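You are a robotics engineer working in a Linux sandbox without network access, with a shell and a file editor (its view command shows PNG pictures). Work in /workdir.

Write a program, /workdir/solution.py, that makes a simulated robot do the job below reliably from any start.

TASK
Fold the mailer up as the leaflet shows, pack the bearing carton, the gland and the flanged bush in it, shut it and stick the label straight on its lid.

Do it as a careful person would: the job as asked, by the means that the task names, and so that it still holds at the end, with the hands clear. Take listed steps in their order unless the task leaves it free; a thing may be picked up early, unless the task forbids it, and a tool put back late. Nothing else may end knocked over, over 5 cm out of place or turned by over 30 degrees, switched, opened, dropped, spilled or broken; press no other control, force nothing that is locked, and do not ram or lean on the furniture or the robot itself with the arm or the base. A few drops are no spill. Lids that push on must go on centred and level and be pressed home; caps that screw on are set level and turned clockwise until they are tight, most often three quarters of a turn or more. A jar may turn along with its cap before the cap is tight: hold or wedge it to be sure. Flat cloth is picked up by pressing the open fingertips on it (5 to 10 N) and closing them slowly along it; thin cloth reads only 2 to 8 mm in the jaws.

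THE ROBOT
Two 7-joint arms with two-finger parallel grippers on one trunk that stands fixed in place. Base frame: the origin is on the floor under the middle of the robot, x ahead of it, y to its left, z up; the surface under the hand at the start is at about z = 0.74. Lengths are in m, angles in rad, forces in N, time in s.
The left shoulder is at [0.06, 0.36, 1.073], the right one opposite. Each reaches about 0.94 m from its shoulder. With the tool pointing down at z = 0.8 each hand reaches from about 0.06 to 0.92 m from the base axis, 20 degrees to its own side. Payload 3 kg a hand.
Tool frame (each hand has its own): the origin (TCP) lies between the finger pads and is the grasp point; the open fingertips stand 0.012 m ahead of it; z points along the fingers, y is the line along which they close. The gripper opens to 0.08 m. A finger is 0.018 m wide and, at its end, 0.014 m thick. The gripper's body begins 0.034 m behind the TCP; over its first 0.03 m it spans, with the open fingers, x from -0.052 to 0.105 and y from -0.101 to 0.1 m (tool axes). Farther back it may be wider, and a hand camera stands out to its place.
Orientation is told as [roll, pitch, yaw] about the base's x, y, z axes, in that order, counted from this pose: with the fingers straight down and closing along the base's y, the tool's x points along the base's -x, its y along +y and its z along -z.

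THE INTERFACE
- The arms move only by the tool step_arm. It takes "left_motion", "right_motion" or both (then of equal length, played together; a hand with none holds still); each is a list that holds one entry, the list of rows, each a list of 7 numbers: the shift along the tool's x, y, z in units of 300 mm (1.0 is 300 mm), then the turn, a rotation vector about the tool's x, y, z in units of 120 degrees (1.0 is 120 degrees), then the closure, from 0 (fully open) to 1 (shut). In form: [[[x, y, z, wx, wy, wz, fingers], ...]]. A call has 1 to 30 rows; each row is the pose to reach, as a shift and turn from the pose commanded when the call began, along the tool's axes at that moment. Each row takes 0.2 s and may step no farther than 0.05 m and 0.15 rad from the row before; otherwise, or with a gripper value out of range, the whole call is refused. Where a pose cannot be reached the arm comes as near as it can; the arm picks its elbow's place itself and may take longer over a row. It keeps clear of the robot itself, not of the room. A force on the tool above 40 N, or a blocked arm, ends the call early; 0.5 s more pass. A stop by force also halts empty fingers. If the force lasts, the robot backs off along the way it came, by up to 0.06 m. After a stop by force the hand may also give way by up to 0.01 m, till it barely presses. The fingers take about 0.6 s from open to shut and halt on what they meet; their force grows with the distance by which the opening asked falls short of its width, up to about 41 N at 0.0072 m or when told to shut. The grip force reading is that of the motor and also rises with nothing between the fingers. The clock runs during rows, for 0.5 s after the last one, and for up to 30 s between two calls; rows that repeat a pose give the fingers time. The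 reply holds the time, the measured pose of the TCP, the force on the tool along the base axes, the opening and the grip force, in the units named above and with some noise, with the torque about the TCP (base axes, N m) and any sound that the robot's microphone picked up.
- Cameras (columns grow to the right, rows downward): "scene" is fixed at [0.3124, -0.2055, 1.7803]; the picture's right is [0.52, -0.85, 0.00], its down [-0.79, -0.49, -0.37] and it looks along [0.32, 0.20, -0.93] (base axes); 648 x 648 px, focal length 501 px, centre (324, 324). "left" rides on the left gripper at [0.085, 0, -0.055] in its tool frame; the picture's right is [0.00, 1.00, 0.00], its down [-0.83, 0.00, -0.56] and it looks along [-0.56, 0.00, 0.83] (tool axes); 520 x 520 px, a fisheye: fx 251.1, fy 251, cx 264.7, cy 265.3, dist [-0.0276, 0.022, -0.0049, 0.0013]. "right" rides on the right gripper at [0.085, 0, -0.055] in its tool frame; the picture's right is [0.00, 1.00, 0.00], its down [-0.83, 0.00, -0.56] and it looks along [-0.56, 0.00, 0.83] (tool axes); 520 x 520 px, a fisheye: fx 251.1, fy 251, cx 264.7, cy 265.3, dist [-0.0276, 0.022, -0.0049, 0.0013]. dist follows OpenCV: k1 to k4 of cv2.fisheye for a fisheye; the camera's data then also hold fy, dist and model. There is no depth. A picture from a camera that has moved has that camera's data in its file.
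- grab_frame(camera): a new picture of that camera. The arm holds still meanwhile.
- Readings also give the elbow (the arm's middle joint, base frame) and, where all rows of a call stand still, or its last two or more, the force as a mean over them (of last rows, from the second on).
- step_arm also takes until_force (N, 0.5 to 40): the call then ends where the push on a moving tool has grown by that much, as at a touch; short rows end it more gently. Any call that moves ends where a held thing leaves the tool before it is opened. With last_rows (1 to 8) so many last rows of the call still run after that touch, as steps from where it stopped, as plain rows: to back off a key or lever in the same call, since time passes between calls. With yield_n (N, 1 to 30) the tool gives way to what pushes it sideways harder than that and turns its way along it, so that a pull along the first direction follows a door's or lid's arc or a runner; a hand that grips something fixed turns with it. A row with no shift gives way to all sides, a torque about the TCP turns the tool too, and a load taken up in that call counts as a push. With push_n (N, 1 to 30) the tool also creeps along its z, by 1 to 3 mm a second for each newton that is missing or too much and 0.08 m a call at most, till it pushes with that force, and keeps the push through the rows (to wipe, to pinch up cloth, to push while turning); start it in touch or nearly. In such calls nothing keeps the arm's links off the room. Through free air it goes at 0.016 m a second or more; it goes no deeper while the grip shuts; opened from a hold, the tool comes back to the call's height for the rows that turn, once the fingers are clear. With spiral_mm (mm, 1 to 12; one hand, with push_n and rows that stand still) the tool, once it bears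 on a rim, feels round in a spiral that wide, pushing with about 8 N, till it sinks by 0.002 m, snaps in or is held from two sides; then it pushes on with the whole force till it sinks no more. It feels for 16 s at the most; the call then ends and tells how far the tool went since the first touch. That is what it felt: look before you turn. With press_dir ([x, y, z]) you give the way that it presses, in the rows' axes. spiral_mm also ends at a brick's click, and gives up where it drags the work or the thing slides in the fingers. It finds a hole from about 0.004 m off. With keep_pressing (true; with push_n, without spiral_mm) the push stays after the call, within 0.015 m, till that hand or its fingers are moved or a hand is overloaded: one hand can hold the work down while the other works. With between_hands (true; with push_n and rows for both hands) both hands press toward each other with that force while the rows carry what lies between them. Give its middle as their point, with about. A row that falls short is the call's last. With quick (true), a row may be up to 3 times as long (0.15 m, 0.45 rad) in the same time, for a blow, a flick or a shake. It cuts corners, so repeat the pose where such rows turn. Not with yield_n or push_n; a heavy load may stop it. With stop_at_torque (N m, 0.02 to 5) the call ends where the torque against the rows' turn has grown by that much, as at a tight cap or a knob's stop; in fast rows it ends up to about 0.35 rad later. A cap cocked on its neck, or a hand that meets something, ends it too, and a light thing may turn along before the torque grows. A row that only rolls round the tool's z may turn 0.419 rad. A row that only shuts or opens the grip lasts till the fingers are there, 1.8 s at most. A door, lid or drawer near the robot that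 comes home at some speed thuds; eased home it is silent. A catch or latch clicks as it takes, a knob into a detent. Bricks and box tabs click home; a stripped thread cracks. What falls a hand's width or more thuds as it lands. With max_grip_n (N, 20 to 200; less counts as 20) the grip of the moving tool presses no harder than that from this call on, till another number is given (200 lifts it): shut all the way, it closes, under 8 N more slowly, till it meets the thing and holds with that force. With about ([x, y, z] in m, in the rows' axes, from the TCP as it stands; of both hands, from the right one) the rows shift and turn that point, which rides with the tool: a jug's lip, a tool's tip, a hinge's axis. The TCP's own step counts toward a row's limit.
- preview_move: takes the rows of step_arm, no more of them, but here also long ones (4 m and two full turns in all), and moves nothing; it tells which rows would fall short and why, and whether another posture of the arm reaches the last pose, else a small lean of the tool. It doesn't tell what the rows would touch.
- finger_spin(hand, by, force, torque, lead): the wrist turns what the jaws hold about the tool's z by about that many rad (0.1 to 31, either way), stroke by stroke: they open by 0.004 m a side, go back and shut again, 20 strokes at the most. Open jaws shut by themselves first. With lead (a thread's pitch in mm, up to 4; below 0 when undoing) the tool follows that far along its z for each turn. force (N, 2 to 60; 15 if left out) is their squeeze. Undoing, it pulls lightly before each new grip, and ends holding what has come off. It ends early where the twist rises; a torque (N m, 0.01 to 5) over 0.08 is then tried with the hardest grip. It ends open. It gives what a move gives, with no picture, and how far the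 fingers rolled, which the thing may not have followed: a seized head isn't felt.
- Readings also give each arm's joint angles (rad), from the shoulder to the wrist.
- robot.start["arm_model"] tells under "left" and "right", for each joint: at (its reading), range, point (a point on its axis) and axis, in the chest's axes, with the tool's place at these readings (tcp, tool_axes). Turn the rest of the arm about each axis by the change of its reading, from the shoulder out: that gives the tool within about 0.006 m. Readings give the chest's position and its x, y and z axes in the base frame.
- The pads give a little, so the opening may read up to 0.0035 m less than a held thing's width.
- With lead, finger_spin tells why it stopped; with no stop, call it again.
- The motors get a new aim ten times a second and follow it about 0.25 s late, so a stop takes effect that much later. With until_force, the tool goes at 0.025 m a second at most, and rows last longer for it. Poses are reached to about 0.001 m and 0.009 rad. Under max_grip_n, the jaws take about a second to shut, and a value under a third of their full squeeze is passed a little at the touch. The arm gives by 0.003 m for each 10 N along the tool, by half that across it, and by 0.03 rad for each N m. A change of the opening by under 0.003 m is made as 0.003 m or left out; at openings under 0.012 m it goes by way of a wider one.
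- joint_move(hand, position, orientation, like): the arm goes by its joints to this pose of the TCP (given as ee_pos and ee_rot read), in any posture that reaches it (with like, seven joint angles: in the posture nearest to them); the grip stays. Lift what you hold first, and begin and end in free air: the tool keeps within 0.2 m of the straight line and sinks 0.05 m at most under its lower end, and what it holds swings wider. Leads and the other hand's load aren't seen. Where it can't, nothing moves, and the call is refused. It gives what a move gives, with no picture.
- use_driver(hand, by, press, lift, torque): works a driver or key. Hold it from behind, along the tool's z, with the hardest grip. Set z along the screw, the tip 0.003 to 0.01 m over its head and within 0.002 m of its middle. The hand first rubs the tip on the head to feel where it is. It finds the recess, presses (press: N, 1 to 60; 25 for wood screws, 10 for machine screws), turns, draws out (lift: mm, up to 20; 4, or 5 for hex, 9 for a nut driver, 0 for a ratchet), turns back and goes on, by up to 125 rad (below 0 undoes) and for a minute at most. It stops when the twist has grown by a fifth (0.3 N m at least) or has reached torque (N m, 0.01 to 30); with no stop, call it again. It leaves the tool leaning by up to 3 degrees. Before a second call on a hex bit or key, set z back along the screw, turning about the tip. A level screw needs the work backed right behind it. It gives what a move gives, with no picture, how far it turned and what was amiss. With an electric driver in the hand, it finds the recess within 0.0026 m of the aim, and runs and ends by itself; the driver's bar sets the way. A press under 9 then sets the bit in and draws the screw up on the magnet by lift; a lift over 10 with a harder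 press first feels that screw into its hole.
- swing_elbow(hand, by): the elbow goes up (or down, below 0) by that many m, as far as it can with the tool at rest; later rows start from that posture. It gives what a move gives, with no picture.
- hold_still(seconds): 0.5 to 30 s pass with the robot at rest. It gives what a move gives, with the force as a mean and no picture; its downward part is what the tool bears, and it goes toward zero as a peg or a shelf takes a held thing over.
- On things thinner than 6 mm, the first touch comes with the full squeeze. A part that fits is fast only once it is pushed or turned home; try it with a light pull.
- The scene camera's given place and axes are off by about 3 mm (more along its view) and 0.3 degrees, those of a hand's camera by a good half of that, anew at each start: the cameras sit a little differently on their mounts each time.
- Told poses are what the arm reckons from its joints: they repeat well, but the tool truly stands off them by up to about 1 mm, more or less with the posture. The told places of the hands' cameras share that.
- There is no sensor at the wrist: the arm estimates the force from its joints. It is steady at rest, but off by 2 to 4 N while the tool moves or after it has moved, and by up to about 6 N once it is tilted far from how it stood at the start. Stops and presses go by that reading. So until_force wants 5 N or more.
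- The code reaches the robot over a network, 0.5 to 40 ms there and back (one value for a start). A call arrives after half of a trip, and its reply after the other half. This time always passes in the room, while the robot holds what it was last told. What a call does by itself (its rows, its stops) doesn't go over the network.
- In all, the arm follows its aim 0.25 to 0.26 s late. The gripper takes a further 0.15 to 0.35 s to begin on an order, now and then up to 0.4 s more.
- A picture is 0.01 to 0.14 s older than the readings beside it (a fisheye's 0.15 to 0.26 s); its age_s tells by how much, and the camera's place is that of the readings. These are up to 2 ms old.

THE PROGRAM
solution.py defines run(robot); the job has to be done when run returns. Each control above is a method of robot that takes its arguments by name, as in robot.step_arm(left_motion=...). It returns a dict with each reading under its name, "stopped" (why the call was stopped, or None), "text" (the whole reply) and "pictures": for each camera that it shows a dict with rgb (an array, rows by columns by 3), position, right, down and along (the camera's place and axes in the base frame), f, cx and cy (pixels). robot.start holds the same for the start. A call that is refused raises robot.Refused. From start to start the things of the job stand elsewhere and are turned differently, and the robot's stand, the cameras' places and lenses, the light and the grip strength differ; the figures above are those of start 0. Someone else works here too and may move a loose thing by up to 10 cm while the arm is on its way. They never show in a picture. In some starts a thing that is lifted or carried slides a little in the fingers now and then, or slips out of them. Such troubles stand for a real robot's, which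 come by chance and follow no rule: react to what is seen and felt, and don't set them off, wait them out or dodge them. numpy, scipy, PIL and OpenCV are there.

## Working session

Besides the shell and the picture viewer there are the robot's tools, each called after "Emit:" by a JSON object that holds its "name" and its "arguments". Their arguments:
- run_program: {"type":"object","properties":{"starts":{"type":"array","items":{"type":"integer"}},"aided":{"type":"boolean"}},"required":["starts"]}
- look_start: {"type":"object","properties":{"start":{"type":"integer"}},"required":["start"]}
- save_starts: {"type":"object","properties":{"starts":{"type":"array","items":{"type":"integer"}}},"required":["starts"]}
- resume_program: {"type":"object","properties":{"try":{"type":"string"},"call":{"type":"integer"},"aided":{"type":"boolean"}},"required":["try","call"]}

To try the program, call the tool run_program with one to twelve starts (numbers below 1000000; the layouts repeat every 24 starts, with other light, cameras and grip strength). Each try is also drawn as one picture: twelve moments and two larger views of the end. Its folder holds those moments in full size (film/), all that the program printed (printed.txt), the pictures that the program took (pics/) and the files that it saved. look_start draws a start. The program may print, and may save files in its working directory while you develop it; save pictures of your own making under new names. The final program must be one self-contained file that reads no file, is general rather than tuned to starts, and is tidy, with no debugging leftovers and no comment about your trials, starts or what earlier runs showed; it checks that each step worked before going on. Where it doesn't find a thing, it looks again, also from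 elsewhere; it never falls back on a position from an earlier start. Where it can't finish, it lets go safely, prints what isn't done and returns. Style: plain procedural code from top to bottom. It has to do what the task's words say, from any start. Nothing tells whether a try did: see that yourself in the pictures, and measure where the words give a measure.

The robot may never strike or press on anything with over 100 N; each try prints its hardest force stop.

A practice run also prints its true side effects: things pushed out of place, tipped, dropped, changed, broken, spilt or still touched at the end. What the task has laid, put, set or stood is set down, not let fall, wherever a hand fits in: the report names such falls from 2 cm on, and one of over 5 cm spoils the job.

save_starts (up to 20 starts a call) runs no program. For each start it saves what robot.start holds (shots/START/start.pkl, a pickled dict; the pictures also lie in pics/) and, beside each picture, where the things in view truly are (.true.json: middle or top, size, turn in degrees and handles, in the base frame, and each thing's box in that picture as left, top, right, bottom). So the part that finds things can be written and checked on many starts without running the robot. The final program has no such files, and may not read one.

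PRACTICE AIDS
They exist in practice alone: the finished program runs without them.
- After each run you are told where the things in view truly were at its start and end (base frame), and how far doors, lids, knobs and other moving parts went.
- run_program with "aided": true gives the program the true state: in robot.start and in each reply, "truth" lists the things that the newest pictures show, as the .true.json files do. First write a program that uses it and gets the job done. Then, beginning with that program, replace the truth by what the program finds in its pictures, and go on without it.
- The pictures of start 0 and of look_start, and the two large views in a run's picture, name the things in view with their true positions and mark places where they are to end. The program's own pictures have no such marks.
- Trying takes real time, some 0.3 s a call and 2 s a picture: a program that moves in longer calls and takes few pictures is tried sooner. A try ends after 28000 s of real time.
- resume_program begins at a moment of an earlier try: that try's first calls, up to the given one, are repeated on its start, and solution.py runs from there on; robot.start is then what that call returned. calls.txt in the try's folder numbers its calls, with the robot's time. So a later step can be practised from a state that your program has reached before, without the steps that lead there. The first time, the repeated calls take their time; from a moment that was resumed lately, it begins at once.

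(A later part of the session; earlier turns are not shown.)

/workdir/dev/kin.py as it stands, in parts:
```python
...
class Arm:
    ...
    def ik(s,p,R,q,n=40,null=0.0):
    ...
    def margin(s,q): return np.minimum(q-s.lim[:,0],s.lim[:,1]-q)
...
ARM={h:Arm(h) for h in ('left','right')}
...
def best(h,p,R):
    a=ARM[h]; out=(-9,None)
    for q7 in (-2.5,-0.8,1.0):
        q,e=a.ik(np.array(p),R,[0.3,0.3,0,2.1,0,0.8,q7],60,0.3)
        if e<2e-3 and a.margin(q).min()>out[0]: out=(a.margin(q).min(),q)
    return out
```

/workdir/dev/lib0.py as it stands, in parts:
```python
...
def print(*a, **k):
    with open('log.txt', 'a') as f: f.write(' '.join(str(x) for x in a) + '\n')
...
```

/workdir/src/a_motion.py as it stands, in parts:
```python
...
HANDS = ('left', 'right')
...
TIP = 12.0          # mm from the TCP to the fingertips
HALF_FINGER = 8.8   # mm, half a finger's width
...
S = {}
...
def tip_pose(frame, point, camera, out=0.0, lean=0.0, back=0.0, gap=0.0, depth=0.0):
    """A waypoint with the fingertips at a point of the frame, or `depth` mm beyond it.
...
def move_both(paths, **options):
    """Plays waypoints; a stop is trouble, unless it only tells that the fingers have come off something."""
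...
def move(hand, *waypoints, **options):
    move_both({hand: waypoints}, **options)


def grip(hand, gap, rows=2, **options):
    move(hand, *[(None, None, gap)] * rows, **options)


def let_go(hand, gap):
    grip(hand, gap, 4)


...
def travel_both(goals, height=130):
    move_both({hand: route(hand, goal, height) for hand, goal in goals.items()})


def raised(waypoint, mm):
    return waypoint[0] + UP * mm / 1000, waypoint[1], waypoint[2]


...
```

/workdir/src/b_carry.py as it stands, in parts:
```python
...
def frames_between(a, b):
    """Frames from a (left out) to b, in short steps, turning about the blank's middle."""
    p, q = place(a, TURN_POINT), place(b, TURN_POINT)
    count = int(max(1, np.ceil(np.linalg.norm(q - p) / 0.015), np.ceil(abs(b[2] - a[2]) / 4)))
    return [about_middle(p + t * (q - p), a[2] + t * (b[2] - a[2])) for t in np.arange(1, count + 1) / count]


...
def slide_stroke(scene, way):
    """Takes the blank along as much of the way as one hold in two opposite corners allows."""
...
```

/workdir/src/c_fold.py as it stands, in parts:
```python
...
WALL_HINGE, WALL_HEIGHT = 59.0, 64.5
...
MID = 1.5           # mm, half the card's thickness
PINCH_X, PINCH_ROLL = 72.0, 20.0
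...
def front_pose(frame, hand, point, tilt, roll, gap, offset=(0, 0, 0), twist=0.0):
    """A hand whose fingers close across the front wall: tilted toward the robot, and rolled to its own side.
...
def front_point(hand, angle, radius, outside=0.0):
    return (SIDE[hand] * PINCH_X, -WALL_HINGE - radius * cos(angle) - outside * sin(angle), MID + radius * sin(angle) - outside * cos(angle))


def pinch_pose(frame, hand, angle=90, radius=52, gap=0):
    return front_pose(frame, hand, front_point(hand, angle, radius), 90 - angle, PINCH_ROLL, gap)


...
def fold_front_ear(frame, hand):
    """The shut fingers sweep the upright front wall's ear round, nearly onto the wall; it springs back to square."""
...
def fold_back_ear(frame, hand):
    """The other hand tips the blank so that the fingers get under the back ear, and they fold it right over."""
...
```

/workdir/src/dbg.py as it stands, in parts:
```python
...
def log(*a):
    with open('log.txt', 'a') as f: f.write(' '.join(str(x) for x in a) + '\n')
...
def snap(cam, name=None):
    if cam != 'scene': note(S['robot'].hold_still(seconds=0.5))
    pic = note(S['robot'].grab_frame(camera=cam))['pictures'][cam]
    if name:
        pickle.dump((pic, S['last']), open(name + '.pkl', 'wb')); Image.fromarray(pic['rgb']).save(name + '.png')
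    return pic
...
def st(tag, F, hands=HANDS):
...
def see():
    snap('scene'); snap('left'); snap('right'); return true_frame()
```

```bash
cd /workdir; cat src/b_carry.py src/c_fold.py
```

```text
# ---------------------------------------------------------------- the flat blank and its surroundings

HALF_OUTLINE = [(0, -123.5), (95, -123.5), (126, -120), (150, -105), (150, -58.5), (163, -58.5), (236, -51.5), (236, 51.5), (163, 58.5),
                (150, 58.5), (150, 105), (126, 120), (112, 138), (143, 175), (143, 211), (87, 232), (82, 280), (65, 296.5), (0, 296.5)]
TURN_POINT = np.array([0.0, 55.0, 0.0])     # middle of the smallest circle round the blank
CORNER = np.array([150.2, 58.5, 0.0])       # the inside corners between the ears and the side walls
TRUNK_EDGE = 0.17
PART_RADIUS = {'bearing carton': 36, 'gland': 21, 'flanged bush': 19}
PART_WIDTH = {'bearing carton': 50, 'gland': 36, 'flanged bush': 38}
PART_PERIOD = {'bearing carton': 90, 'gland': 60, 'flanged bush': 30}
GRASP_HEIGHT = 7.0


def dense(polygon, spacing):
    corners = np.asarray(polygon, float)
    return np.vstack([np.linspace(a, b, max(1, int(np.ceil(np.linalg.norm(b - a) / spacing))), endpoint=False)
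                      for a, b in zip(corners, np.roll(corners, -1, axis=0))])


def blank_outline():
    rim = dense(HALF_OUTLINE + [(-x, y) for x, y in HALF_OUTLINE[-2:0:-1]], 25)
    return np.column_stack([rim, np.zeros(len(rim))])


def distance_to_block(block, positions):
    """Distance (mm, below 0 inside) from positions to a block on the table: a frame and its two half sizes."""
    beyond = np.abs(local(block[:3], positions)[..., :2]) - block[3:]
    return np.linalg.norm(np.maximum(beyond, 0), axis=-1) + np.minimum(beyond.max(axis=-1), 0)


def free_room(scene, positions):
    return min(distance_to_block(scene[name], positions).min() for name in ('feeder', 'leaflet'))


def work_frame(scene):
    """Where the blank is folded: front wall toward the robot, clear of the leaflet, with room for a hand beside the feeder."""
    outline = blank_outline()
    hand_room = np.array([(x, y, 0) for x in (260, 310, 350) for y in range(-140, 141, 35)])
    spots = [(x, y, -90.0) for x in np.arange(0.34, 0.72, 0.01) for y in np.arange(0.0, 0.24, 0.01)]

    def cost(spot):
        tight = max(0, 20 - free_room(scene, place(spot, np.vstack([outline, hand_room]))))
        overhang = max(0, scene['edge'] + 0.135 - spot[0]) * 1000
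        return 20 * tight + 5 * overhang + 1000 * abs(spot[0] - 0.52) + 700 * spot[1]
    return min(spots, key=cost)


def frames_between(a, b):
    """Frames from a (left out) to b, in short steps, turning about the blank's middle."""
    p, q = place(a, TURN_POINT), place(b, TURN_POINT)
    count = int(max(1, np.ceil(np.linalg.norm(q - p) / 0.015), np.ceil(abs(b[2] - a[2]) / 4)))
    return [about_middle(p + t * (q - p), a[2] + t * (b[2] - a[2])) for t in np.arange(1, count + 1) / count]


def about_middle(middle, yaw):
    return (*(middle[:2] - (turn(UP, yaw) @ TURN_POINT)[:2] / 1000), yaw)


def plan_slide(scene, start, goal):
    """The blank's way to the goal: slide, turn and slide, by the turning place that keeps best clear."""
    outline = blank_outline()
    goal = (goal[0], goal[1], start[2] + wrap(goal[2] - start[2]))
    middle = place(goal, TURN_POINT)

    def room(frame):
        rim = place(frame, outline)
        return min(free_room(scene, rim), 1000 * (rim[:, 0].min() - TRUNK_EDGE), 1000 * (place(frame, TURN_POINT)[0] - scene['edge']) - 60)
    ways = []
    for dx in (0, -0.02, 0.02, -0.04, -0.07, -0.1):
        for dy in (0, -0.03, -0.06):
            for share in (0, 0.3):
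                spot = middle + [dx, dy, 0]
                stops = [start, about_middle(spot, start[2] + share * (goal[2] - start[2])), about_middle(spot, goal[2]), goal]
                way = [frame for a, b in zip(stops, stops[1:]) for frame in frames_between(a, b)]
                wanted = np.minimum(18, room(start) + 3 * np.arange(len(way)))
                ways.append((np.maximum(0, wanted - [room(frame) for frame in way]).sum() + 0.1 * len(way), way))
    return min(ways, key=lambda entry: entry[0])[1]


def corner_pose(frame, corner, camera, play_mm, z):
    """The shut fingertips in an inside corner of the blank."""
    half = (HALF_FINGER, THICK_FINGER) if camera % 180 == 0 else (THICK_FINGER, HALF_FINGER)
    point = (CORNER + [half[0] + play_mm, half[1] + play_mm, 0]) * [*corner, 0] + UP * z
    return tip_pose(frame, point, camera)


def corner_reach(scene, hand, way, corner, camera):
    """For how many frames of the way a hand can stay in that corner."""
    body = np.array([(x, y, 0) for x in (-0.025, 0.025) for y in (-0.101, 0, 0.101)] + [(0.108, 0, 0), (-0.055, 0, 0)])
    first = None
    for count, frame in enumerate(way):
        position, rotation, _ = corner_pose(frame, corner, camera, 4, 0)
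        first = yaw_of(hand, position, rotation) - frame[2] if first is None else first
        twist = first + frame[2] - yaw_middle(hand, position)
        across = (position - place(frame, (0, 0, 0)))[1] * -SIDE[hand]
        if abs(twist) > 145 or across < 0.02 or not 0.31 < from_shoulder(hand, position)[0] < 0.86 or free_room(scene, position + body @ rotation.T) < 8:
            return count
    return len(way)


def slide_stroke(scene, way):
    """Takes the blank along as much of the way as one hold in two opposite corners allows."""
    holds = []
    for corner in ((1, 1), (1, -1), (-1, 1), (-1, -1)):
        hold = {}
        for hand in HANDS:
            own = tuple(SIDE[hand] * c for c in corner)
            count, _, camera = max((corner_reach(scene, hand, way, own, camera), -abs(wrap(way[0][2] + camera - 180)), camera)
                                   for camera in (0, 90, 180, 270))
            hold[hand] = (count, own, camera)
        holds.append((min(entry[0] for entry in hold.values()), hold))
    count, hold = max(holds, key=lambda entry: entry[0])
    if count < 2:
        raise Trouble('no room for the hands to slide the mailer')

    def poses(hand, frames, play_mm, z):
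        return [corner_pose(frame, *hold[hand][1:], play_mm, z) for frame in frames]
    travel_both({hand: poses(hand, way[:1], 9, 12)[0] for hand in HANDS})
    move_both({hand: poses(hand, way[:1], 9, 4) + poses(hand, way[:1], 9, 0.3) for hand in HANDS}, step=3)
    if all(measured(hand)[0][2] - S['aim'][hand][0][2] < 0.002 for hand in HANDS):
        move_both({hand: poses(hand, way[:1], 1, 0.3) for hand in HANDS}, step=3); st('caged', way[0])
        move_both({hand: poses(hand, way[1:count], 1, 0.3) for hand in HANDS}, step=16, swing=4.5); st('slid %d/%d' % (count, len(way)), way[count - 1])
        move_both({hand: poses(hand, way[count - 1:count], 6, 0.3) for hand in HANDS}, step=3)
    move_both({hand: [raised(S['aim'][hand], 90)] for hand in HANDS})


# ---------------------------------------------------------------- the parts

def part_pose(position, z, grasp, gap):
    camera, lean = grasp
    return tip_pose((position[0], position[1], 0), (0, 0, z), camera, camera + 180, lean, gap=gap)


def choose_grasp(name, parts):
    """The heading of the hand's camera, and the lean that a part near the left shoulder calls for."""
    part = parts[name]
    reach, azimuth = from_shoulder('left', part)

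    def lean(camera):
        return max(0, 0.335 - reach) / 0.0036 / max(0.1, cos(camera - azimuth - 180))

    def cost(camera):
        fingers = [part[:2] + heading(camera + side)[:2] * 0.048 for side in (90, -90)]
        near = min([1000 * np.linalg.norm(finger - other[:2]) - PART_RADIUS[key]
                    for finger in fingers for key, other in parts.items() if key != name] + [16])
        return abs(wrap(camera - azimuth - 180)) / 20 + max(0, lean(camera) - 30) - near
    camera = min((part[2] + turns for turns in range(0, 360, PART_PERIOD[name])), key=cost)
    return camera, min(38, lean(camera))


def pick_part(name, parts):
    """Takes a part from the table with the left hand. Returns the grasp."""
    grasp = choose_grasp(name, parts)
    travel('left', part_pose(parts[name], 30, grasp, 80), 90)
    move('left', part_pose(parts[name], GRASP_HEIGHT, grasp, 80), step=8)
    grip('left', 0, 3, max_grip_n=20)
    if not 15 < opening('left') < PART_WIDTH[name] + 8:
        raise Trouble('the %s is not in the fingers' % name)
    return grasp


def parking_spot(scene, way, name, parts):
    """None if the part is out of the blank's way and in easy reach, else the nearest free spot that is."""
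    cage = [(x, y, 0) for x in (-180, 180) for y in (-90, 90)]
    finger = [(-270, y, 0) for y in (-30, 0, 30)]
    swept = np.vstack([place(frame, np.vstack([blank_outline(), cage])) for frame in way] + [place(way[-1], finger)])[:, :2]

    def clear(spot, margin):
        return (spot[1] > way[-1][1] + 0.2 and from_shoulder('left', spot)[0] > 0.31 + margin / 1000
                and 1000 * np.linalg.norm(swept - spot, axis=1).min() > PART_RADIUS[name] + margin)
    here = parts[name][:2]
    if clear(here, 25):
        return None
    spots = [np.array([x, y]) for x in np.arange(scene['edge'] + 0.06, 0.8, 0.02) for y in np.arange(0.2, scene['end'] - 0.05, 0.02)]
    spots = [spot for spot in spots if clear(spot, 40) and distance_to_block(scene['leaflet'], np.array([*spot, TABLE])) > 130
             and all(np.linalg.norm(spot - other[:2]) > 0.1 for key, other in parts.items() if key != name)]
    if not spots:
        raise Trouble('no free spot for the %s' % name)
    return min(spots, key=lambda spot: np.linalg.norm(spot - here))


def park_part(name, parts, spot):
    grasp = pick_part(name, parts)
    travel('left', part_pose(spot, GRASP_HEIGHT + 6, grasp, 0), 42)
    move('left', part_pose(spot, GRASP_HEIGHT + 0.3, grasp, 0), step=3)
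    let_go('left', PART_WIDTH[name] + 24)
    move('left', raised(S['aim']['left'], 45))


# ---------------------------------------------------------------- folding

WALL_HINGE, WALL_HEIGHT = 59.0, 64.5
EAR_HINGE, EAR_LENGTH = 94.9, 55.0
SIDE_HINGE = 98.3
MID = 1.5           # mm, half the card's thickness
PINCH_X, PINCH_ROLL = 72.0, 20.0


def outward(hand):
    return 90 - 90 * SIDE[hand]


def front_pose(frame, hand, point, tilt, roll, gap, offset=(0, 0, 0), twist=0.0):
    """A hand whose fingers close across the front wall: tilted toward the robot, and rolled to its own side.

    The offset (mm: outward, toward the lid, along the fingers) names the place in the hand that lies at the point.
    """
    lean = turn(UP, frame[2] + twist) @ turn((1, 0, 0), tilt) @ turn((0, 1, 0), roll * SIDE[hand])
    return place(frame, point) - lean @ (np.multiply(offset, (SIDE[hand], 1, -1))) / 1000, lean @ turn(UP, outward(hand) + 180) @ DOWN_POSE, gap


def front_point(hand, angle, radius, outside=0.0):
    return (SIDE[hand] * PINCH_X, -WALL_HINGE - radius * cos(angle) - outside * sin(angle), MID + radius * sin(angle) - outside * cos(angle))


def pinch_pose(frame, hand, angle=90, radius=52, gap=0):
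    return front_pose(frame, hand, front_point(hand, angle, radius), 90 - angle, PINCH_ROLL, gap)


def tipped(frame, holder, angle, waypoint):
    """A waypoint that goes along when the mailer is tipped about the floor's edge on the holding hand's side."""
    pivot = place(frame, (SIDE[holder] * SIDE_HINGE, 0, 0))
    tip = turn(heading(frame[2] + 90), SIDE[holder] * angle)
    return pivot + tip @ (waypoint[0] - pivot), tip @ waypoint[1], waypoint[2]


def lift_front_edge(frame, bite):
    """The left hand holds the lid down. One corner of a right finger pad drags the front edge up, and the other corner slips under it."""
    def pad(push, z, roll=0, twist=6, tilt=2.5, depth=0):
        point = (PINCH_X, -WALL_HINGE - WALL_HEIGHT + push, z + MID)
        return front_pose(frame, 'right', point, tilt, -roll, 80, (8.5, -40, TIP - MID - depth), twist)
    holder = tip_pose(frame, (40, 170, 3), -90, gap=80)
    travel_both({'left': raised(holder, 12), 'right': pad(-8, 12)}, 90)
    move_both({'left': [raised(holder, 3)], 'right': [pad(-7, 3)]}, step=4)
    move_both({'left': [raised(holder, -5.5)], 'right': [pad(-6, -0.6)]}, step=1.7)
    move('right', pad(bite, -0.6), step=2); st('bite', frame)
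    rolling = [pad(bite + 0.4 * k, 2.8 * k, 7.8 * k) for k in (1, 2, 3)] + [pad(bite + 1.3, 9.5, 23.4, 1), pad(bite + 1.3, 11, 23.4, -4)]
    tilting = [pad(bite + 1.3 + 0.6 * k, 11 + 3.6 * k, 23.4, -4, 2.5 + 7.5 * k) for k in range(1, 6)]
    slipping = [pad(bite + 4.3, 29, 23.4 - 6 * k, k - 4, 40, 4 * k) for k in range(1, 5)]
    if DEBUG:
        move('right', *rolling); st('rolled %s' % hz(), frame)
        move('right', *tilting); st('tilted %s' % hz(), frame)
        move('right', *slipping); st('under %s' % hz(), frame)
        return
    move('right', *rolling, *tilting, *slipping); st('under %s' % hz(), frame)


def hold_floor(frame, hand):
    over = tip_pose(frame, (60 * SIDE[hand], 10, 3), outward(hand), outward(hand), 24, -HALF_FINGER)
    move(hand, raised(S['aim'][hand], 50))
    travel(hand, raised(over, 30), 60)
    move(hand, raised(over, 4), step=6)
    move(hand, raised(over, -4), step=1.7)


def raise_front_wall(frame):
    """With the floor held, the right pad under the front wall pushes it up; then the fingers take it and stand it upright."""
    def pushing(angle, gap=80):
        return front_pose(frame, 'right', front_point('right', angle, WALL_HEIGHT, MID), min(40, 90 - angle), PINCH_ROLL, gap,
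                          (0, -gap / 2, TIP - 22))
    hold_floor(frame, 'left'); st('floor', frame)
    move('right', *[pushing(angle) for angle in (34, 42, 50, 60)], step=6); st('pushed', frame)
    move('right', *[pushing(60, gap) for gap in (65, 50, 35, 20, 8)], *[pinch_pose(frame, 'right', 60)] * 3, max_grip_n=200); st('pinched', frame)
    move('left', raised(S['aim']['left'], 90))
    move('right', *[pinch_pose(frame, 'right', angle) for angle in (70, 80, 90)], step=6); st('upright', frame)


def take_front_wall(frame, hand):
    travel(hand, pinch_pose(frame, hand, 90, 90, 30), 120)
    move(hand, pinch_pose(frame, hand, gap=30), step=12)
    grip(hand, 0, 3, max_grip_n=200); st('taken', frame)


def leave_front_wall(frame, hand):
    let_go(hand, 30)
    move(hand, pinch_pose(frame, hand, 90, 120, 30))


def fold_front_ear(frame, hand):
    """The shut fingers sweep the upright front wall's ear round, nearly onto the wall; it springs back to square."""
    side = SIDE[hand]

    def sweep(angle, z=40):
        ahead = MID + 9.3 * abs(sin(angle)) + 17 * abs(cos(angle))
        point = (side * (EAR_HINGE + 38 * cos(angle) + ahead * sin(angle)), -WALL_HINGE + 38 * sin(angle) - ahead * cos(angle), z)
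        return tip_pose(frame, point, outward(hand), outward(hand), 20)
    travel(hand, sweep(-15, 75), 100)
    move(hand, sweep(-15), *[sweep(angle) for angle in range(0, 166, 15)], sweep(172), sweep(176), sweep(176), step=14); st('swept', frame)
    move(hand, *[sweep(angle) for angle in (160, 140, 120, 100, 80)], sweep(80, 90), step=20); st('rest', frame)


def back_ear_pose(frame, hand, angle, lean, under=0.0, radius=EAR_LENGTH):
    """The shut fingers' inner side touches the flat back wall's ear at a radius, with the tips `under` mm beyond that."""
    reach = radius * cos(angle) + MID * sin(angle) - under * sin(lean)
    z = MID + radius * sin(angle) - MID * cos(angle) - under * cos(lean)
    return tip_pose(frame, (SIDE[hand] * (EAR_HINGE + reach), 84, z), outward(hand), outward(hand), lean, HALF_FINGER)


def fold_back_ear(frame, hand):
    """The other hand tips the blank so that the fingers get under the back ear, and they fold it right over."""
    holder = OTHER[hand]
    hold = pinch_pose(frame, holder)

    def ear(tip, *pose):
        return tipped(frame, holder, tip, back_ear_pose(frame, hand, *pose))
    travel(hand, ear(8, 0, 33, 0, EAR_LENGTH + 30), 100)
    move(holder, tipped(frame, holder, 8, hold), swing=3); st('tipped', frame)
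    move(hand, ear(8, 0, 33, 17, EAR_LENGTH + 12), ear(8, 0, 33, 17, EAR_LENGTH + 1), step=8)
    steps = [(8, 8, 33, 16), (8, 18, 33, 14), (8, 28, 33, 12), (6, 38, 31, 11), (3, 50, 28, 11), (0, 62, 20, 11)]
    move_both({hand: [ear(*step) for step in steps], holder: [tipped(frame, holder, step[0], hold) for step in steps]}, step=8); st('ear up', frame)
    over = [ear(0, angle, 0, 0, EAR_LENGTH - 11) for angle in (90, 105, 120, 135, 150, 162, 171, 176, 176)]
    move(hand, ear(0, 76, 10, 11), *over, step=12); st('over', frame)
    move(hand, *over[4::-1], ear(0, 80, 0, -30), step=20); st('rest', frame)


def raise_back_wall(frame):
    """The right hand takes the standing back ear and swings the back wall up by it."""
    def holding(angle, gap=0):
        point = (EAR_HINGE, WALL_HINGE + 38 * cos(angle) - 46 * sin(angle), MID + 38 * sin(angle) + 46 * cos(angle))
        return tip_pose(frame, point, -90, -90, 27 * angle / 90 - 10, gap=gap, depth=TIP)
    travel('right', raised(holding(0, 44), 35), 110)
    move('right', holding(0, 44), step=12)
    grip('right', 0, 3, max_grip_n=20); st('ear held', frame)
    for top in (30, 60, 92):
        move('right', *[holding(angle) for angle in np.linspace(top - 25, top, 6)], step=6); st('back %d' % top, frame)


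def clamp_pose(frame, gap=0):
    """The left hand holds the front wall so deep that its body presses the back ear down, which keeps the back wall up."""
    return front_pose(frame, 'left', front_point('left', 91, 36), -3.5, PINCH_ROLL, gap)


def clamp_walls(frame):
    grip('left', 14, 3)
    move('left', raised(clamp_pose(frame, 14), 6), step=4)
    move('left', clamp_pose(frame, 14), step=1.5); st('clamp', frame)
    grip('left', 0, 3, max_grip_n=200); st('clamped', frame)
    let_go('right', 30)
    move('right', raised(S['aim']['right'], 70)); st('right off', frame)
```

```bash
cd /workdir; cat src/dbg.py src/t1.py src/t2.py; cat dev/mk.sh dev/log.sh
```

```text
import pickle
from PIL import Image
def log(*a):
    with open('log.txt', 'a') as f: f.write(' '.join(str(x) for x in a) + '\n')
def report(stop, reply, options):
    if 'until_force' not in options or 'limit' in stop or 'reach' in stop:
        log('STOP', stop[:90], [l[40:200] for l in reply['text'].split('\n') if 'out of reach' in l])
def snap(cam, name=None):
    if cam != 'scene': note(S['robot'].hold_still(seconds=0.5))
    pic = note(S['robot'].grab_frame(camera=cam))['pictures'][cam]
    if name:
        pickle.dump((pic, S['last']), open(name + '.pkl', 'wb')); Image.fromarray(pic['rgb']).save(name + '.png')
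    return pic
def truth(): return {t['name']: t for t in S['last'].get('truth', [])}
def tangles(): return {n[7:]: t['now'] for n, t in truth().items() if 'now' in t}
PAN = {'front wall': (None, (0, -59), (-1, 0), (0, -91.3)), 'back wall': (None, (0, 59), (1, 0), (0, 91.6)),
       'lid': ('back wall', (0, 124.1), (1, 0), (0, 181.4)), 'tuck flap': ('lid', (0, 238.7), (1, 0), (0, 267.7))}
for s_, n_ in ((1, 'right'), (-1, 'left')):
    PAN[n_ + ' outer wall'] = (None, (s_ * 98.3, 0), (0, -s_), (s_ * 131, 0))
    PAN[n_ + ' wall top'] = (n_ + ' outer wall', (s_ * 163.3, 0), (0, -s_), (s_ * 166.8, 0))
    PAN[n_ + ' inner wall'] = (n_ + ' wall top', (s_ * 170, 0), (0, -s_), (s_ * 202.2, 0))
    PAN[n_ + ' front ear'] = ('front wall', (s_ * 94.9, -92.2), (0, -s_), (s_ * 121.3, -90.1))
    PAN[n_ + ' back ear'] = ('back wall', (s_ * 94.9, 92.3), (0, -s_), (s_ * 121.3, 90.2))
    PAN[n_ + ' lid wing'] = ('lid', (s_ * 86.9, 179.9), (0, -s_), (s_ * 111, 182.1))
def fkp(name, A, pt):
    pt = np.array(pt, float)
    while name:
        par, pv, ax, _ = PAN[name]; pv = np.array([*pv, 1.5])
        pt = pv + turn([*ax, 0.0], A[name]) @ (pt - pv); name = par
    return pt
def true_frame():
    Tt = truth(); A = tangles(); a = []; b = []
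    if 'mailer' in Tt: a.append([0, 0, 1.5]); b.append(Tt['mailer']['centre'])
    for n in A:
        for key, pt, nm in (('pivot', PAN[n][1], PAN[n][0]), ('centre', PAN[n][3], n)):
            try: a.append(fkp(nm, A, [*pt, 1.5])); b.append(Tt['mailer ' + n][key])
            except KeyError: pass
    if not a: return None
    a = np.array(a)[:, :2] / 1000; b = np.array(b)[:, :2]; am = a.mean(0); bm = b.mean(0); a -= am; b = b - bm
    y = np.degrees(np.arctan2((a[:, 0] * b[:, 1] - a[:, 1] * b[:, 0]).sum(), (a * b).sum())) if np.abs(a).max() > 0.04 else Tt['mailer']['yaw']
    return (*(bm - turn(UP, y)[:2, :2] @ am), y)
def short(n): return {'lid': 'lid', 'tuck flap': 'tuck'}.get(n) or ''.join(w[0] for w in n.split())
def st(tag, F, hands=HANDS):
    out = [tag, 't%.0f' % S['last']['time']]
    for h in hands:
        out.append('%s(%.1f %.1f %.1f) F(%.0f %.0f %.0f) g%.1f' % (h[0].upper(), *local(F, measured(h)[0]), *(force(h) @ turn(UP, F[2])), opening(h)))
    G = true_frame()
    if G: out.append('M(%.1f %.1f %.1f)' % (*local(F, [*G[:2], 0])[:2], wrap(G[2] - F[2])))
    m = truth().get('mailer')
    if m and m['tilt']: out.append('tilt%d' % m['tilt'])
    out.append(' '.join('%s=%.0f' % (short(n), a) for n, a in sorted(tangles().items()) if abs(a) >= 1.5))
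    out += [l[:50] for l in S['last']['text'].split('\n') if 'click' in l or 'thud' in l or 'crack' in l]
    log(*out)
def run(robot):
    begin(robot)
    try: main()
    except Trouble as e: log('TROUBLE', e); snap('scene', 'trouble')
def hz():
    t=truth().get('mailer front wall')
    return t and round((t['handles'][0][2] if 'handles' in t else t['centre'][2])*1000-741.5,1)
def see():
    snap('scene'); snap('left'); snap('right'); return true_frame()
DEBUG=1
def main():
    F=see()
    lift_front_edge(F,2.5)
    if hz()<10: return
    raise_front_wall(F); snap('left'); st('seen',F)
    fold_front_ear(F,'left'); snap('left')
    fold_back_ear(F,'left'); snap('scene','s1')
def lift2(frame, bite, press):
    def pad(push, z, tilt=2.5, depth=0):
        point = (PINCH_X-7, -WALL_HINGE - WALL_HEIGHT + push, z)
        return front_pose(frame, 'right', point, tilt, 0, 80, (0, -40, TIP - depth))
    holder = tip_pose(frame, (40, 170, 3), -90, gap=80)
    travel_both({'left': raised(holder, 12), 'right': pad(-8, 12)}, 90)
    move_both({'left': [raised(holder, 3)], 'right': [pad(-7, 3)]}, step=4)
    move_both({'left': [raised(holder, -5.5)], 'right': [pad(-6, -0.6)]}, step=1.7)
    move('right', pad(bite, -0.6), step=2); st('bite', frame)
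    move('right', pad(bite, -press), step=2); st('pressed', frame)
    move('right', pad(bite+0.3,0), *[pad(bite + 0.7 * k, 5.5 * k, 2.5 + 7.5 * k) for k in range(1, 6)], *[pad(bite + 3.5, 27.5, 40, 4 * k) for k in range(1, 5)]); st('under %s' % hz(), frame)
def pv(x,z,tilt):
    F=(x,0.0,-90); goal=front_pose(F,'right',(0,0,z),tilt,0,80,(0,-40,TIP))
    rows=rows_of({'right':[raised(goal,60),goal]},2000,360)['right']
    r=S['robot'].preview_move(right_motion=encode(S['aim']['right'],rows)); log(x,z,tilt,r['text'][:260].replace('\n',' '))
def main():
    F=see()
    lift2(F,2.5,8)
    move('right',raised(S['aim']['right'],60))
    for x,z,t in ((0.22,-8,2.5),(0.2,-8,2.5),(0.19,-8,2.5),(0.18,-8,2.5),(0.19,-3,2.5),(0.22,10,20),(0.22,25,30),(0.19,25,20)): pv(x,z,t)
#!/bin/bash
cd /workdir; cat "$@" > solution.py; python3 -m py_compile solution.py
#!/bin/bash
cd /workdir; date; for d in $(ls -d runs/* | tail -${1:-1}); do echo $d; grep -v '  off' $d/log.txt | cut -c1-${2:-210}; done
```

```bash
cd /workdir; cat dev/kin.py; cat dev/cam.py; cat dev/e10.py | head -80
```

```text
import numpy as np, pickle
from scipy.spatial.transform import Rotation as Rot
ST=pickle.load(open('/workdir/shots/4/start.pkl','rb'))
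CH=np.array([0,0,1.073])
def rodr(a,t):
    K=np.array([[0,-a[2],a[1]],[a[2],0,-a[0]],[-a[1],a[0],0]]); return np.eye(3)+np.sin(t)*K+(1-np.cos(t))*K@K
class Arm:
    def __init__(s,h):
        m=ST['arm_model'][h]; s.h=h; s.q0=np.array(m['at']); s.lim=np.array(m['range']); s.P=np.array(m['point'])+CH; s.A=np.array(m['axis']); s.A/=np.linalg.norm(s.A,axis=1)[:,None]
        s.t=np.array(m['tcp'])+CH; s.R=Rot.from_matrix(np.array(m['tool_axes']).T).as_matrix()
        s.home=np.array([0,0,0,2.1,0,1.0,0])
    def fk(s,q):
        R=np.eye(3); t=np.zeros(3); P=[];A=[];F=[]
        for i in range(7):
            P.append(R@s.P[i]+t); A.append(R@s.A[i]); Q=rodr(s.A[i],q[i]-s.q0[i]); t=t+R@(s.P[i]-Q@s.P[i]); R=R@Q
        return R@s.t+t,R@s.R,np.array(P),np.array(A)
    def ik(s,p,R,q,n=40,null=0.0):
        q=np.array(q,float)
        for it in range(n):
            t,Rt,P,A=s.fk(q); e=np.r_[p-t,0.3*Rot.from_matrix(R@Rt.T).as_rotvec()]
            if np.linalg.norm(e)<2e-4 and (it>8 or not null): break
            J=np.vstack([np.cross(A,t-P).T,0.3*A.T])
            u=(q-s.lim.mean(1))/(np.ptp(s.lim,axis=1)/2); w=1/(1+20*np.clip(np.abs(u)-0.85,0,1)**2/0.0225)
            Jp=(J*w).T@np.linalg.inv((J*w)@J.T+1e-5*np.eye(6)); dq=Jp@e
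            if null: dq+=(np.eye(7)-Jp@J)@(-null*u**3*w)
            m=np.abs(dq).max(); q=np.clip(q+dq*min(1,0.3/max(m,1e-9)),s.lim[:,0],s.lim[:,1])
        t,Rt,P,A=s.fk(q)
        return q,np.linalg.norm(p-t)+0.3*Rot.from_matrix(R@Rt.T).magnitude()
    def margin(s,q): return np.minimum(q-s.lim[:,0],s.lim[:,1]-q)
    def balls(s,q,gap=0.08):
        t,R,P,A=s.fk(q); B=[]
        def seg(a,b,r,n): B.extend([(*(a+(b-a)*k/(n-1)),r) for k in range(n)])
        seg(P[0]-[0,0,0.3],P[0],0.075,4); seg(P[0],P[2],0.065,5); seg(P[3]-A[3]*0.05,P[3]+A[3]*0.05,0.06,2)
        w=P[4]; f=A[4]*np.sign(A[4]@(P[4]-P[3])); e=w-f*0.384
        seg(e,w-f*0.2,0.062,4); sgn=1
        seg(w-f*0.2+A[5]*0.04*sgn,w+A[5]*0.08*sgn,0.05,4); seg(w-A[5]*0.02,w,0.055,2)
        z=R[:,2]; seg(t-z*0.245,t-z*0.13,0.048,3)
        return np.array(B)
ARM={h:Arm(h) for h in ('left','right')}
def look_R(z,xh):
    z=np.array(z,float); z/=np.linalg.norm(z); x=np.array(xh,float); x-=z*(x@z); x/=np.linalg.norm(x); return np.column_stack([x,np.cross(z,x),z])
def best(h,p,R):
    a=ARM[h]; out=(-9,None)
    for q7 in (-2.5,-0.8,1.0):
        q,e=a.ik(np.array(p),R,[0.3,0.3,0,2.1,0,0.8,q7],60,0.3)
        if e<2e-3 and a.margin(q).min()>out[0]: out=(a.margin(q).min(),q)
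    return out
import numpy as np, cv2, pickle
def project(pic, P):
    P=np.asarray(P,float); d=P-np.asarray(pic['position'])
    x=d@np.asarray(pic['right']); y=d@np.asarray(pic['down']); z=d@np.asarray(pic['along'])
    if pic.get('model')=='fisheye':
        r=np.hypot(x,y); th=np.arctan2(r,z); k=pic['dist']; t2=th*th
        td=th*(1+t2*(k[0]+t2*(k[1]+t2*(k[2]+t2*k[3])))); s=td/np.maximum(r,1e-9)
        return np.stack([pic['f']*x*s+pic['cx'],pic['fy']*y*s+pic['cy']],-1)
    z=np.maximum(z,1e-6)
    return np.stack([pic['f']*x/z+pic['cx'],pic['f']*y/z+pic['cy']],-1)
def ortho(pic,o,ex,ey,xr,yr,res,off=0.0):
    xs=np.arange(xr[0],xr[1],res); ys=np.arange(yr[1],yr[0],-res)
    X,Y=np.meshgrid(xs,ys); P=np.asarray(o)+X[...,None]*np.asarray(ex)+Y[...,None]*np.asarray(ey)
    uv=project(pic,P).astype(np.float32)+off
    return cv2.remap(pic['rgb'],uv[...,0],uv[...,1],cv2.INTER_CUBIC)
def grid(im,xr,yr,res,step=0.01):
    im=im.copy(); ov=im.copy()
    for x in np.arange(np.ceil(xr[0]/step),xr[1]/step):
        c=int(round((x*step-xr[0])/res)); cv2.line(ov,(c,0),(c,im.shape[0]),(255,255,0) if x%5==0 else (255,255,255),1)
        if x%5==0: cv2.putText(im,'%d'%round(x*step*1000),(c+2,12),0,0.45,(0,0,0),1)
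    for y in np.arange(np.ceil(yr[0]/step),yr[1]/step):
        c=int(round((yr[1]-y*step)/res)); cv2.line(ov,(0,c),(im.shape[1],c),(255,255,0) if y%5==0 else (255,255,255),1)
        if y%5==0: cv2.putText(im,'%d'%round(y*step*1000),(2,c-2),0,0.45,(0,0,0),1)
    return cv2.addWeighted(im,0.75,ov,0.25,0)
def main(robot):
    snap('right','a0'); snap('scene','s0'); setM(); Y=15; sr('start')
    play({'left':[(None,None,0.4)]*4}); sr('free')
    for a in (185,200,215,230):
        be=a-90; t=min(be*0.85,90); l=15 if a<=185 else 15*(270-a)/85
        x,z=side(90,t,be-t,40,1.5); g=(100.3-x)/cd(l)
        sure({'right':[inner(x,Y,z,l,g,0)]},step=0.008); sr('a%d g%.0f'%(a,g))
    sure({'right':[top(-2,34,31),top(-7,30,29)]},step=0.008); sr('lean')
    for g in (24,18,12):
        sure({'right':[top(-7,g+2,29)[:2]+(1-g/80,)]*2}); sr('g%d'%g)
    p,R=S['cmd']['right']
    sure({'right':[(p,R,1)]*3},max_grip_n=20); sr('g20')
    for d in (4,8,12):
        r=sure({'right':[(p-[0,0,d/1000],R,1)]*2}); sr('down%d'%d)
    p,R=measured('right')
    sure({'right':[(p,R,1)]+[(p,R,0.5)]*2}); sr('open')
    go('right',p+[0,0,0.08]); sr('up'); snap('right','a3'); note(robot.hold_still(seconds=10)); sr('later')
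```

```bash
cd /workdir; python3 - <<'E'
import re
s=open('src/c_fold.py').read()
a=s.index('def lift_front_edge'); b=s.index('def take_front_wall')
s=s[:a]+'''def floor_pose(frame, z):
    return tip_pose(frame, (-50, 20, z), 180, 180, 18, -HALF_FINGER)


def raise_front_wall(frame):
    """The left hand holds the floor down. A right finger lifts the front wall where it overhangs the table, takes it and stands it upright."""
    def pushing(angle, tilt, depth, radius=WALL_HEIGHT, gap=80):
        return front_pose(frame, 'right', front_point('right', angle, radius, MID), tilt, PINCH_ROLL, gap, (0, -gap / 2, TIP - depth))
    beside = pushing(0, 14, 8, WALL_HEIGHT + 4)
    travel_both({'left': floor_pose(frame, 18), 'right': raised(beside, 24)}, 90)
    move_both({'left': [floor_pose(frame, 6)], 'right': [raised(beside, 10)]}, step=5)
    move_both({'left': [floor_pose(frame, -1)], 'right': [beside]}, step=2); st('beside', frame)
    move('right', pushing(0, 14, 8, WALL_HEIGHT - 1.5), step=2); st('bite', frame)
    move('right', pushing(7, 20, 9, WALL_HEIGHT - 1.5), pushing(15, 28, 12, WALL_HEIGHT - 1), pushing(24, 36, 17), step=4, swing=3); st('lifted', frame)
    move('right', *[pushing(angle, min(40, 90 - angle), 22) for angle in (34, 42, 50, 60)], step=6); st('pushed', frame)
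    move('right', *[pushing(60, 30, 22, gap=gap) for gap in (65, 50, 35, 20, 8)], *[pinch_pose(frame, 'right', 60)] * 3, max_grip_n=200); st('pinched', frame)
    move('left', raised(S['aim']['left'], 90))
    move('right', *[pinch_pose(frame, 'right', angle) for angle in (70, 80, 90)], step=6); st('upright', frame)


'''+s[b:]
open('src/c_fold.py','w').write(s)
E
cat > src/t1.py <<'E'
SCENE={'feeder':(0.6,-0.5,-90,60,59),'leaflet':(0.87,0.0,-94,210,96),'edge':0.252,'end':0.6}
def main():
    F=see(); E=(0.252+0.1235-0.018,0.09,-90.0)
    slide_stroke(SCENE,[F]+frames_between(F,E)); F=see(); st('edge',E)
    raise_front_wall(F); snap('left'); st('seen',F)
    W=(0.45,0.069,-90.0)
    move('right',pinch_pose(W,'right'),step=20); F=W; snap('scene','s0'); st('carried',F)
    fold_front_ear(F,'left'); snap('left')
    fold_back_ear(F,'left'); snap('scene','s1')
E
dev/mk.sh src/a_motion.py src/b_carry.py src/c_fold.py src/dbg.py src/t1.py
```

```text
(no output)
```

Emit:
{"name": "resume_program", "arguments": {"try": "048_start4", "call": 32, "aided": true}}

```text
start 4: the program ran to its end; ended at 76 s after 20 calls; force stops 1, the hardest at 40 N; side effects: sp box is still touched; picture: runs/054_start4/film.png
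truly, at the start (base frame, m): mailer middle [0.451, -0.084, 0.741], turned -91.0 degrees; bearing carton middle [0.571, 0.138, 0.748], turned 106.0 degrees; mailer inside top [0.455, -0.084, 0.743], turned -91.0 degrees; gland middle [0.397, 0.25, 0.748], turned 152.0 degrees; flanged bush middle [0.311, 0.153, 0.749], turned 173.0 degrees; label middle [0.534, -0.365, 0.815], turned -95.0 degrees; mailer right inner wall middle [0.447, -0.286, 0.741], turned to 0.0 degrees (shut 90.0, open 0.0); mailer right wall top middle [0.447, -0.25, 0.741], turned to 0.0 degrees (shut 90.0, open 0.0); label feeder middle [0.576, -0.369, 0.777], turned -95.0 degrees; mailer right outer wall middle [0.448, -0.215, 0.741], turned to -0.0 degrees (shut 90.0, open 0.0); mailer right back ear middle [0.539, -0.207, 0.741], turned to 0.0 degrees (shut 90.0, open 0.0); mailer left lid wing middle [0.636, 0.023, 0.741], turned to 0.0 degrees (shut 90.0, open 0.0); mailer left back ear middle [0.544, 0.036, 0.741], turned to 0.0 degrees (shut 90.0, open 0.0); mailer left inner wall middle [0.456, 0.118, 0.741], turned to 0.0 degrees (shut 90.0, open 0.0); mailer right front ear middle [0.358, -0.203, 0.741], turned to -0.0 degrees (shut 90.0, open 0.0); mailer left wall top middle [0.455, 0.083, 0.741], turned to 0.0 degrees (shut 90.0, open 0.0)
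truly, at the end (base frame, m): mailer middle [0.359, 0.09, 0.742], turned -89.0 degrees; bearing carton middle [0.61, 0.299, 0.748], turned 106.0 degrees; mailer inside top [0.363, 0.09, 0.743], turned -89.0 degrees; gland middle [0.409, 0.42, 0.748], turned 152.0 degrees; flanged bush middle [0.529, 0.38, 0.749], turned 173.0 degrees; label middle [0.534, -0.365, 0.815], turned -95.0 degrees; mailer right front ear middle [0.27, -0.032, 0.742], turned to 0.1 degrees (shut 90.0, open 0.0); mailer front wall middle [0.268, 0.089, 0.742], turned to 0.1 degrees (shut 90.0, open 0.0); mailer back wall middle [0.451, 0.091, 0.741], turned to -0.0 degrees (shut 90.0, open 0.0); mailer left outer wall middle [0.358, 0.221, 0.742], turned to 0.0 degrees (shut 90.0, open 0.0); mailer left back ear middle [0.448, 0.212, 0.742], turned to 0.1 degrees (shut 90.0, open 0.0); mailer right outer wall middle [0.36, -0.041, 0.742], turned to 0.1 degrees (shut 90.0, open 0.0); mailer left wall top middle [0.357, 0.257, 0.742], turned to 0.0 degrees (shut 90.0, open 0.0); mailer right wall top middle [0.361, -0.077, 0.742], turned to 0.0 degrees (shut 90.0, open 0.0); mailer left front ear middle [0.268, 0.21, 0.742], turned to 0.0 degrees (shut 90.0, open 0.0); mailer right inner wall middle [0.361, -0.112, 0.742], turned to -0.0 degrees (shut 90.0, open 0.0)
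truly, parts that move: mailer right inner wall turns from 90 (shut) to 0 (open) degrees: 0 at the start, 0 to 0 on the way, -0 at the end; mailer right wall top turns from 90 (shut) to 0 (open) degrees: 0 at the start, 0 to 0 on the way, 0 at the end; mailer right outer wall turns from 90 (shut) to 0 (open) degrees: -0 at the start, -0 to 0.1 on the way, 0.1 at the end; mailer right back ear turns from 90 (shut) to 0 (open) degrees: 0 at the start, 0 to 0 on the way, 0 at the end; mailer left lid wing turns from 90 (shut) to 0 (open) degrees: 0 at the start, 0 to 0.1 on the way, 0.1 at the end; mailer left back ear turns from 90 (shut) to 0 (open) degrees: 0 at the start, 0 to 0.3 on the way, 0.1 at the end; mailer left inner wall turns from 90 (shut) to 0 (open) degrees: 0 at the start, 0 to 0 on the way, 0 at the end; mailer right front ear turns from 90 (shut) to 0 (open) degrees: -0 at the start, -0 to 0.2 on the way, 0.1 at the end
```

```bash
cd /workdir; dev/log.sh
```

```text
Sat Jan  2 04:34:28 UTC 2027
runs/054_start4
caged t62 L(-165.2 68.9 12.4) F(-2 -1 -0) g0.0 R(164.3 -67.4 12.1) F(-0 1 -1) g0.0 M(0.0 0.4 0.5) 
slid 8/8 t64 L(-165.1 68.8 12.9) F(-2 2 1) g0.0 R(164.2 -67.8 12.8) F(1 3 -0) g0.0 M(0.1 1.5 0.6) 
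edge t69 L(-169.8 73.8 102.7) F(-2 -1 1) g0.0 R(169.0 -71.8 102.5) F(-1 0 1) g0.0 M(0.1 1.4 0.6) 
STOP stopped in row 4 (left hand): the force on the tool passed its limit at 40 N (the readings []
TROUBLE a move was stopped: stopped in row 4 (left hand): the force on the tool passed its limit at 40 N (the readings are from after the stop); the commanded pose is now the measured one
```

```bash
cd /workdir; tail -12 runs/054_start4/calls.txt | cut -c1-260; ls runs/054_start4
```

```text
41 64.1 s step_arm
42 65.2 s step_arm
43 66.9 s step_arm
44 66.9 s grab_frame
45 68.0 s hold_still
46 68.0 s grab_frame
47 69.0 s hold_still
48 69.0 s grab_frame
49 73.1 s step_arm
50 75.0 s step_arm
51 76.2 s step_arm
52 76.2 s grab_frame
calls.txt
film
film.png
log.txt
pics
printed.txt
solution.py
trouble.pkl
trouble.png
```

View /workdir/runs/054_start4/trouble.png

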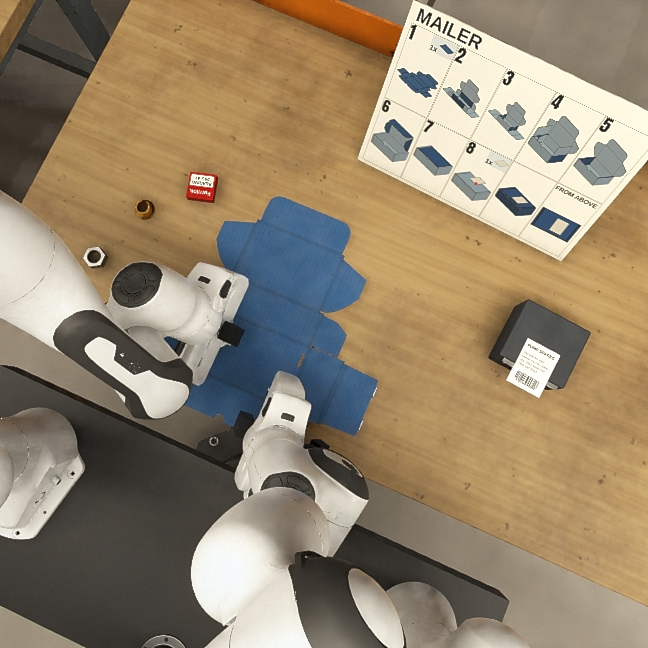

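```bash
cd /workdir; python3 - <<'E'
import pickle,sys,numpy as np
sys.path.insert(0,'dev')
pic,l=pickle.load(open('runs/054_start4/trouble.pkl','rb'))
for k,v in l.items():
    if k not in('truth','text','arm_model','pictures'): print(k,v)
from kin import *
print(ARM['left'].lim)
E
```

```text
stopped None
time 76.2
left_ee_pos [0.379, 0.1354, 0.7573]
left_ee_rot [-0.003, -0.318, -1.56]
left_wrist_force [-2.1, 1.2, 1.8]
left_wrist_torque [-0.23, -0.17, 0.26]
left_finger_gap 0.0
left_finger_force 0.1
left_joint angles [-0.211, 0.513, 0.63, 2.77, -0.035, -0.166, -1.187]
left_elbow [0.279, 0.3571, 1.3148]
right_ee_pos [0.2716, 0.0165, 0.759]
right_ee_rot [-0.258, -0.337, 1.669]
right_wrist_force [4.2, -2.0, 0.0]
right_wrist_torque [-0.04, 0.53, 0.06]
right_finger_gap 0.08
right_finger_force 0.1
right_joint angles [1.457, 0.581, -0.431, 2.716, -0.325, -0.562, -0.169]
right_elbow [0.121, -0.129, 1.296]
chest position [0.0004, -0.0, 1.0731]
chest axes [[1.0, 0.0, -0.0003], [0.0, 1.0, 0.0001], [0.0003, -0.0001, 1.0]]
taken 
left_mean force [-0.76, 1.52, 1.08]
right_mean force [0.22, 0.64, 0.4]
left joints allow a turn about the tool's z of [3.665, -6.109]
right joints allow a turn about the tool's z of [3.142, -3.665]
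stops so far 1, the hardest at 40 N
stopped in row 4 (left hand) the force on the tool passed its limit at 40 N (the readings are from after the stop); the commanded pose is now the measured one
[[-2.86234  2.86234]
 [-1.72788  1.72788]
 [-2.86234  2.86234]
 [ 0.10472  3.03687]
 [-2.86234  2.86234]
 [-0.57596  3.12414]
 [-3.64774  2.07694]]
```

```bash
cd /workdir; cat > dev/k1.py <<'E'
import sys; sys.path.insert(0,'/workdir/dev')
from kin import *
exec(open('/workdir/src/a_motion.py').read()+open('/workdir/src/b_carry.py').read()+open('/workdir/src/c_fold.py').read())
def plain(h,p,R):
    a=ARM[h]; out=[]
    for q7 in (-2.5,-0.8,1.0):
        q,e=a.ik(np.array(p),R,[0.3,0.3,0,2.1,0,0.8,q7],60,0.0)
        if e<2e-3: out.append((a.margin(q).min(),q))
    return max(out,key=lambda t:t[0]) if out else (-9,None)
for edge in (0.195,0.24,0.3,0.45):
  for y in (0.09,0.14):
    F=(edge+0.1235-(0.006 if edge<0.22 else 0.018),y,-90)
    for roll in (0,-10):
        o=[]
        for ang,tilt,depth in ((0,14,8),(15,28,12),(34,40,22),(50,40,22),(60,30,22)):
            p,R,g=front_pose(F,'right',front_point('right',ang,WALL_HEIGHT,MID),tilt,roll,80,(0,-40,TIP-depth))
            m,q=best('right',p,R); o.append('%.2f(%d)'%(m,np.argmin(ARM['right'].margin(q))+1) if q is not None else 'X')
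        p,R,g=floor_pose(F,0); m,q=best('left',p,R)
        print(edge,y,roll,o,'L %.2f'%m)
E
python3 dev/k1.py
```

```text
0.195 0.09 0 ['0.51(4)', '0.49(4)', '0.47(4)', '0.46(4)', '0.47(4)'] L 0.43
0.195 0.09 -10 ['0.55(4)', '0.53(4)', '0.53(4)', '0.52(4)', '0.52(4)'] L 0.43
0.195 0.14 0 ['0.62(4)', '0.61(4)', '0.61(4)', '0.60(4)', '0.60(4)'] L 0.36
0.195 0.14 -10 ['0.69(4)', '0.68(4)', '0.68(4)', '0.67(4)', '0.66(4)'] L 0.36
0.24 0.09 0 ['0.54(4)', '0.52(4)', '0.50(4)', '0.49(4)', '0.51(4)'] L 0.47
0.24 0.09 -10 ['0.58(4)', '0.56(4)', '0.55(4)', '0.55(4)', '0.55(4)'] L 0.47
0.24 0.14 0 ['0.65(4)', '0.64(4)', '0.63(4)', '0.63(4)', '0.64(4)'] L 0.40
0.24 0.14 -10 ['0.72(4)', '0.70(4)', '0.70(4)', '0.69(4)', '0.69(4)'] L 0.40
0.3 0.09 0 ['0.61(4)', '0.59(4)', '0.58(4)', '0.57(4)', '0.60(4)'] L 0.51
0.3 0.09 -10 ['0.66(4)', '0.63(4)', '0.62(4)', '0.61(4)', '0.63(4)'] L 0.51
0.3 0.14 0 ['0.72(4)', '0.71(4)', '0.70(4)', '0.70(4)', '0.71(4)'] L 0.47
0.3 0.14 -10 ['0.79(4)', '0.76(4)', '0.75(4)', '0.75(4)', '0.77(4)'] L 0.47
0.45 0.09 0 ['0.84(6)', '0.85(6)', '0.85(4)', '0.86(4)', '0.88(4)'] L 0.89
0.45 0.09 -10 ['0.93(4)', '0.88(4)', '0.87(4)', '0.88(4)', '0.91(4)'] L 0.89
0.45 0.14 0 ['0.93(6)', '0.92(6)', '0.96(4)', '0.96(4)', '0.95(6)'] L 0.84
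0.45 0.14 -10 ['1.04(4)', '1.01(4)', '0.99(4)', '1.00(4)', '1.04(4)'] L 0.84
```

```bash
cd /workdir; python3 - <<'E'
s=open('src/c_fold.py').read()
s=s.replace('''def pinch_pose(frame, hand, angle=90, radius=52, gap=0):
    return front_pose(frame, hand, front_point(hand, angle, radius), 90 - angle, PINCH_ROLL, gap)''','''def pinch_pose(frame, hand, angle=90, radius=52, gap=0, roll=PINCH_ROLL):
    return front_pose(frame, hand, front_point(hand, angle, radius), 90 - angle, roll, gap)''')
s=s.replace("tilt, PINCH_ROLL, gap, (0, -gap / 2, TIP - depth))","tilt, 0, gap, (0, -gap / 2, TIP - depth))")
s=s.replace("*[pinch_pose(frame, 'right', 60)] * 3","*[pinch_pose(frame, 'right', 60, roll=0)] * 3")
s=s.replace("*[pinch_pose(frame, 'right', angle) for angle in (70, 80, 90)]","*[pinch_pose(frame, 'right', angle, roll=0) for angle in (70, 80, 90)]")
s=s.replace('''    move_both({'left': [floor_pose(frame, 6)], 'right': [raised(beside, 10)]}, step=5)
''','''    st('over', frame)
    move_both({'left': [floor_pose(frame, 6)], 'right': [raised(beside, 10)]}, step=5); st('near', frame)
''')
s=s.replace('''def take_front_wall''','''def carry_by_wall(frame):
    """Slides the blank to the frame by its front wall, and takes a new hold with the hand out of the other's way."""
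    move('right', pinch_pose(frame, 'right', roll=0), step=20)
    let_go('right', 14)
    move('right', pinch_pose(frame, 'right', gap=14))
    grip('right', 0, 3, max_grip_n=200)


def take_front_wall''')
open('src/c_fold.py','w').write(s)
s=open('src/t1.py').read()
s=s.replace("move('right',pinch_pose(W,'right'),step=20); F=W","carry_by_wall(W); F=W")
s=s.replace("    slide_stroke(SCENE,[F]+frames_between(F,E)); F=see(); st('edge',E)\n","")
open('src/t1.py','w').write(s)
s=open('src/dbg.py').read()
s=s.replace("""        log('STOP', stop[:90], [l[40:200] for l in reply['text'].split('\\n') if 'out of reach' in l])""","""        log('STOP', stop[:90], [l[40:200] for l in reply['text'].split('\\n') if 'out of reach' in l], [reply[h+'_joint angles'] for h in HANDS])""")
open('src/dbg.py','w').write(s)
E
dev/mk.sh src/a_motion.py src/b_carry.py src/c_fold.py src/dbg.py src/t1.py
```

```text
(no output)
```

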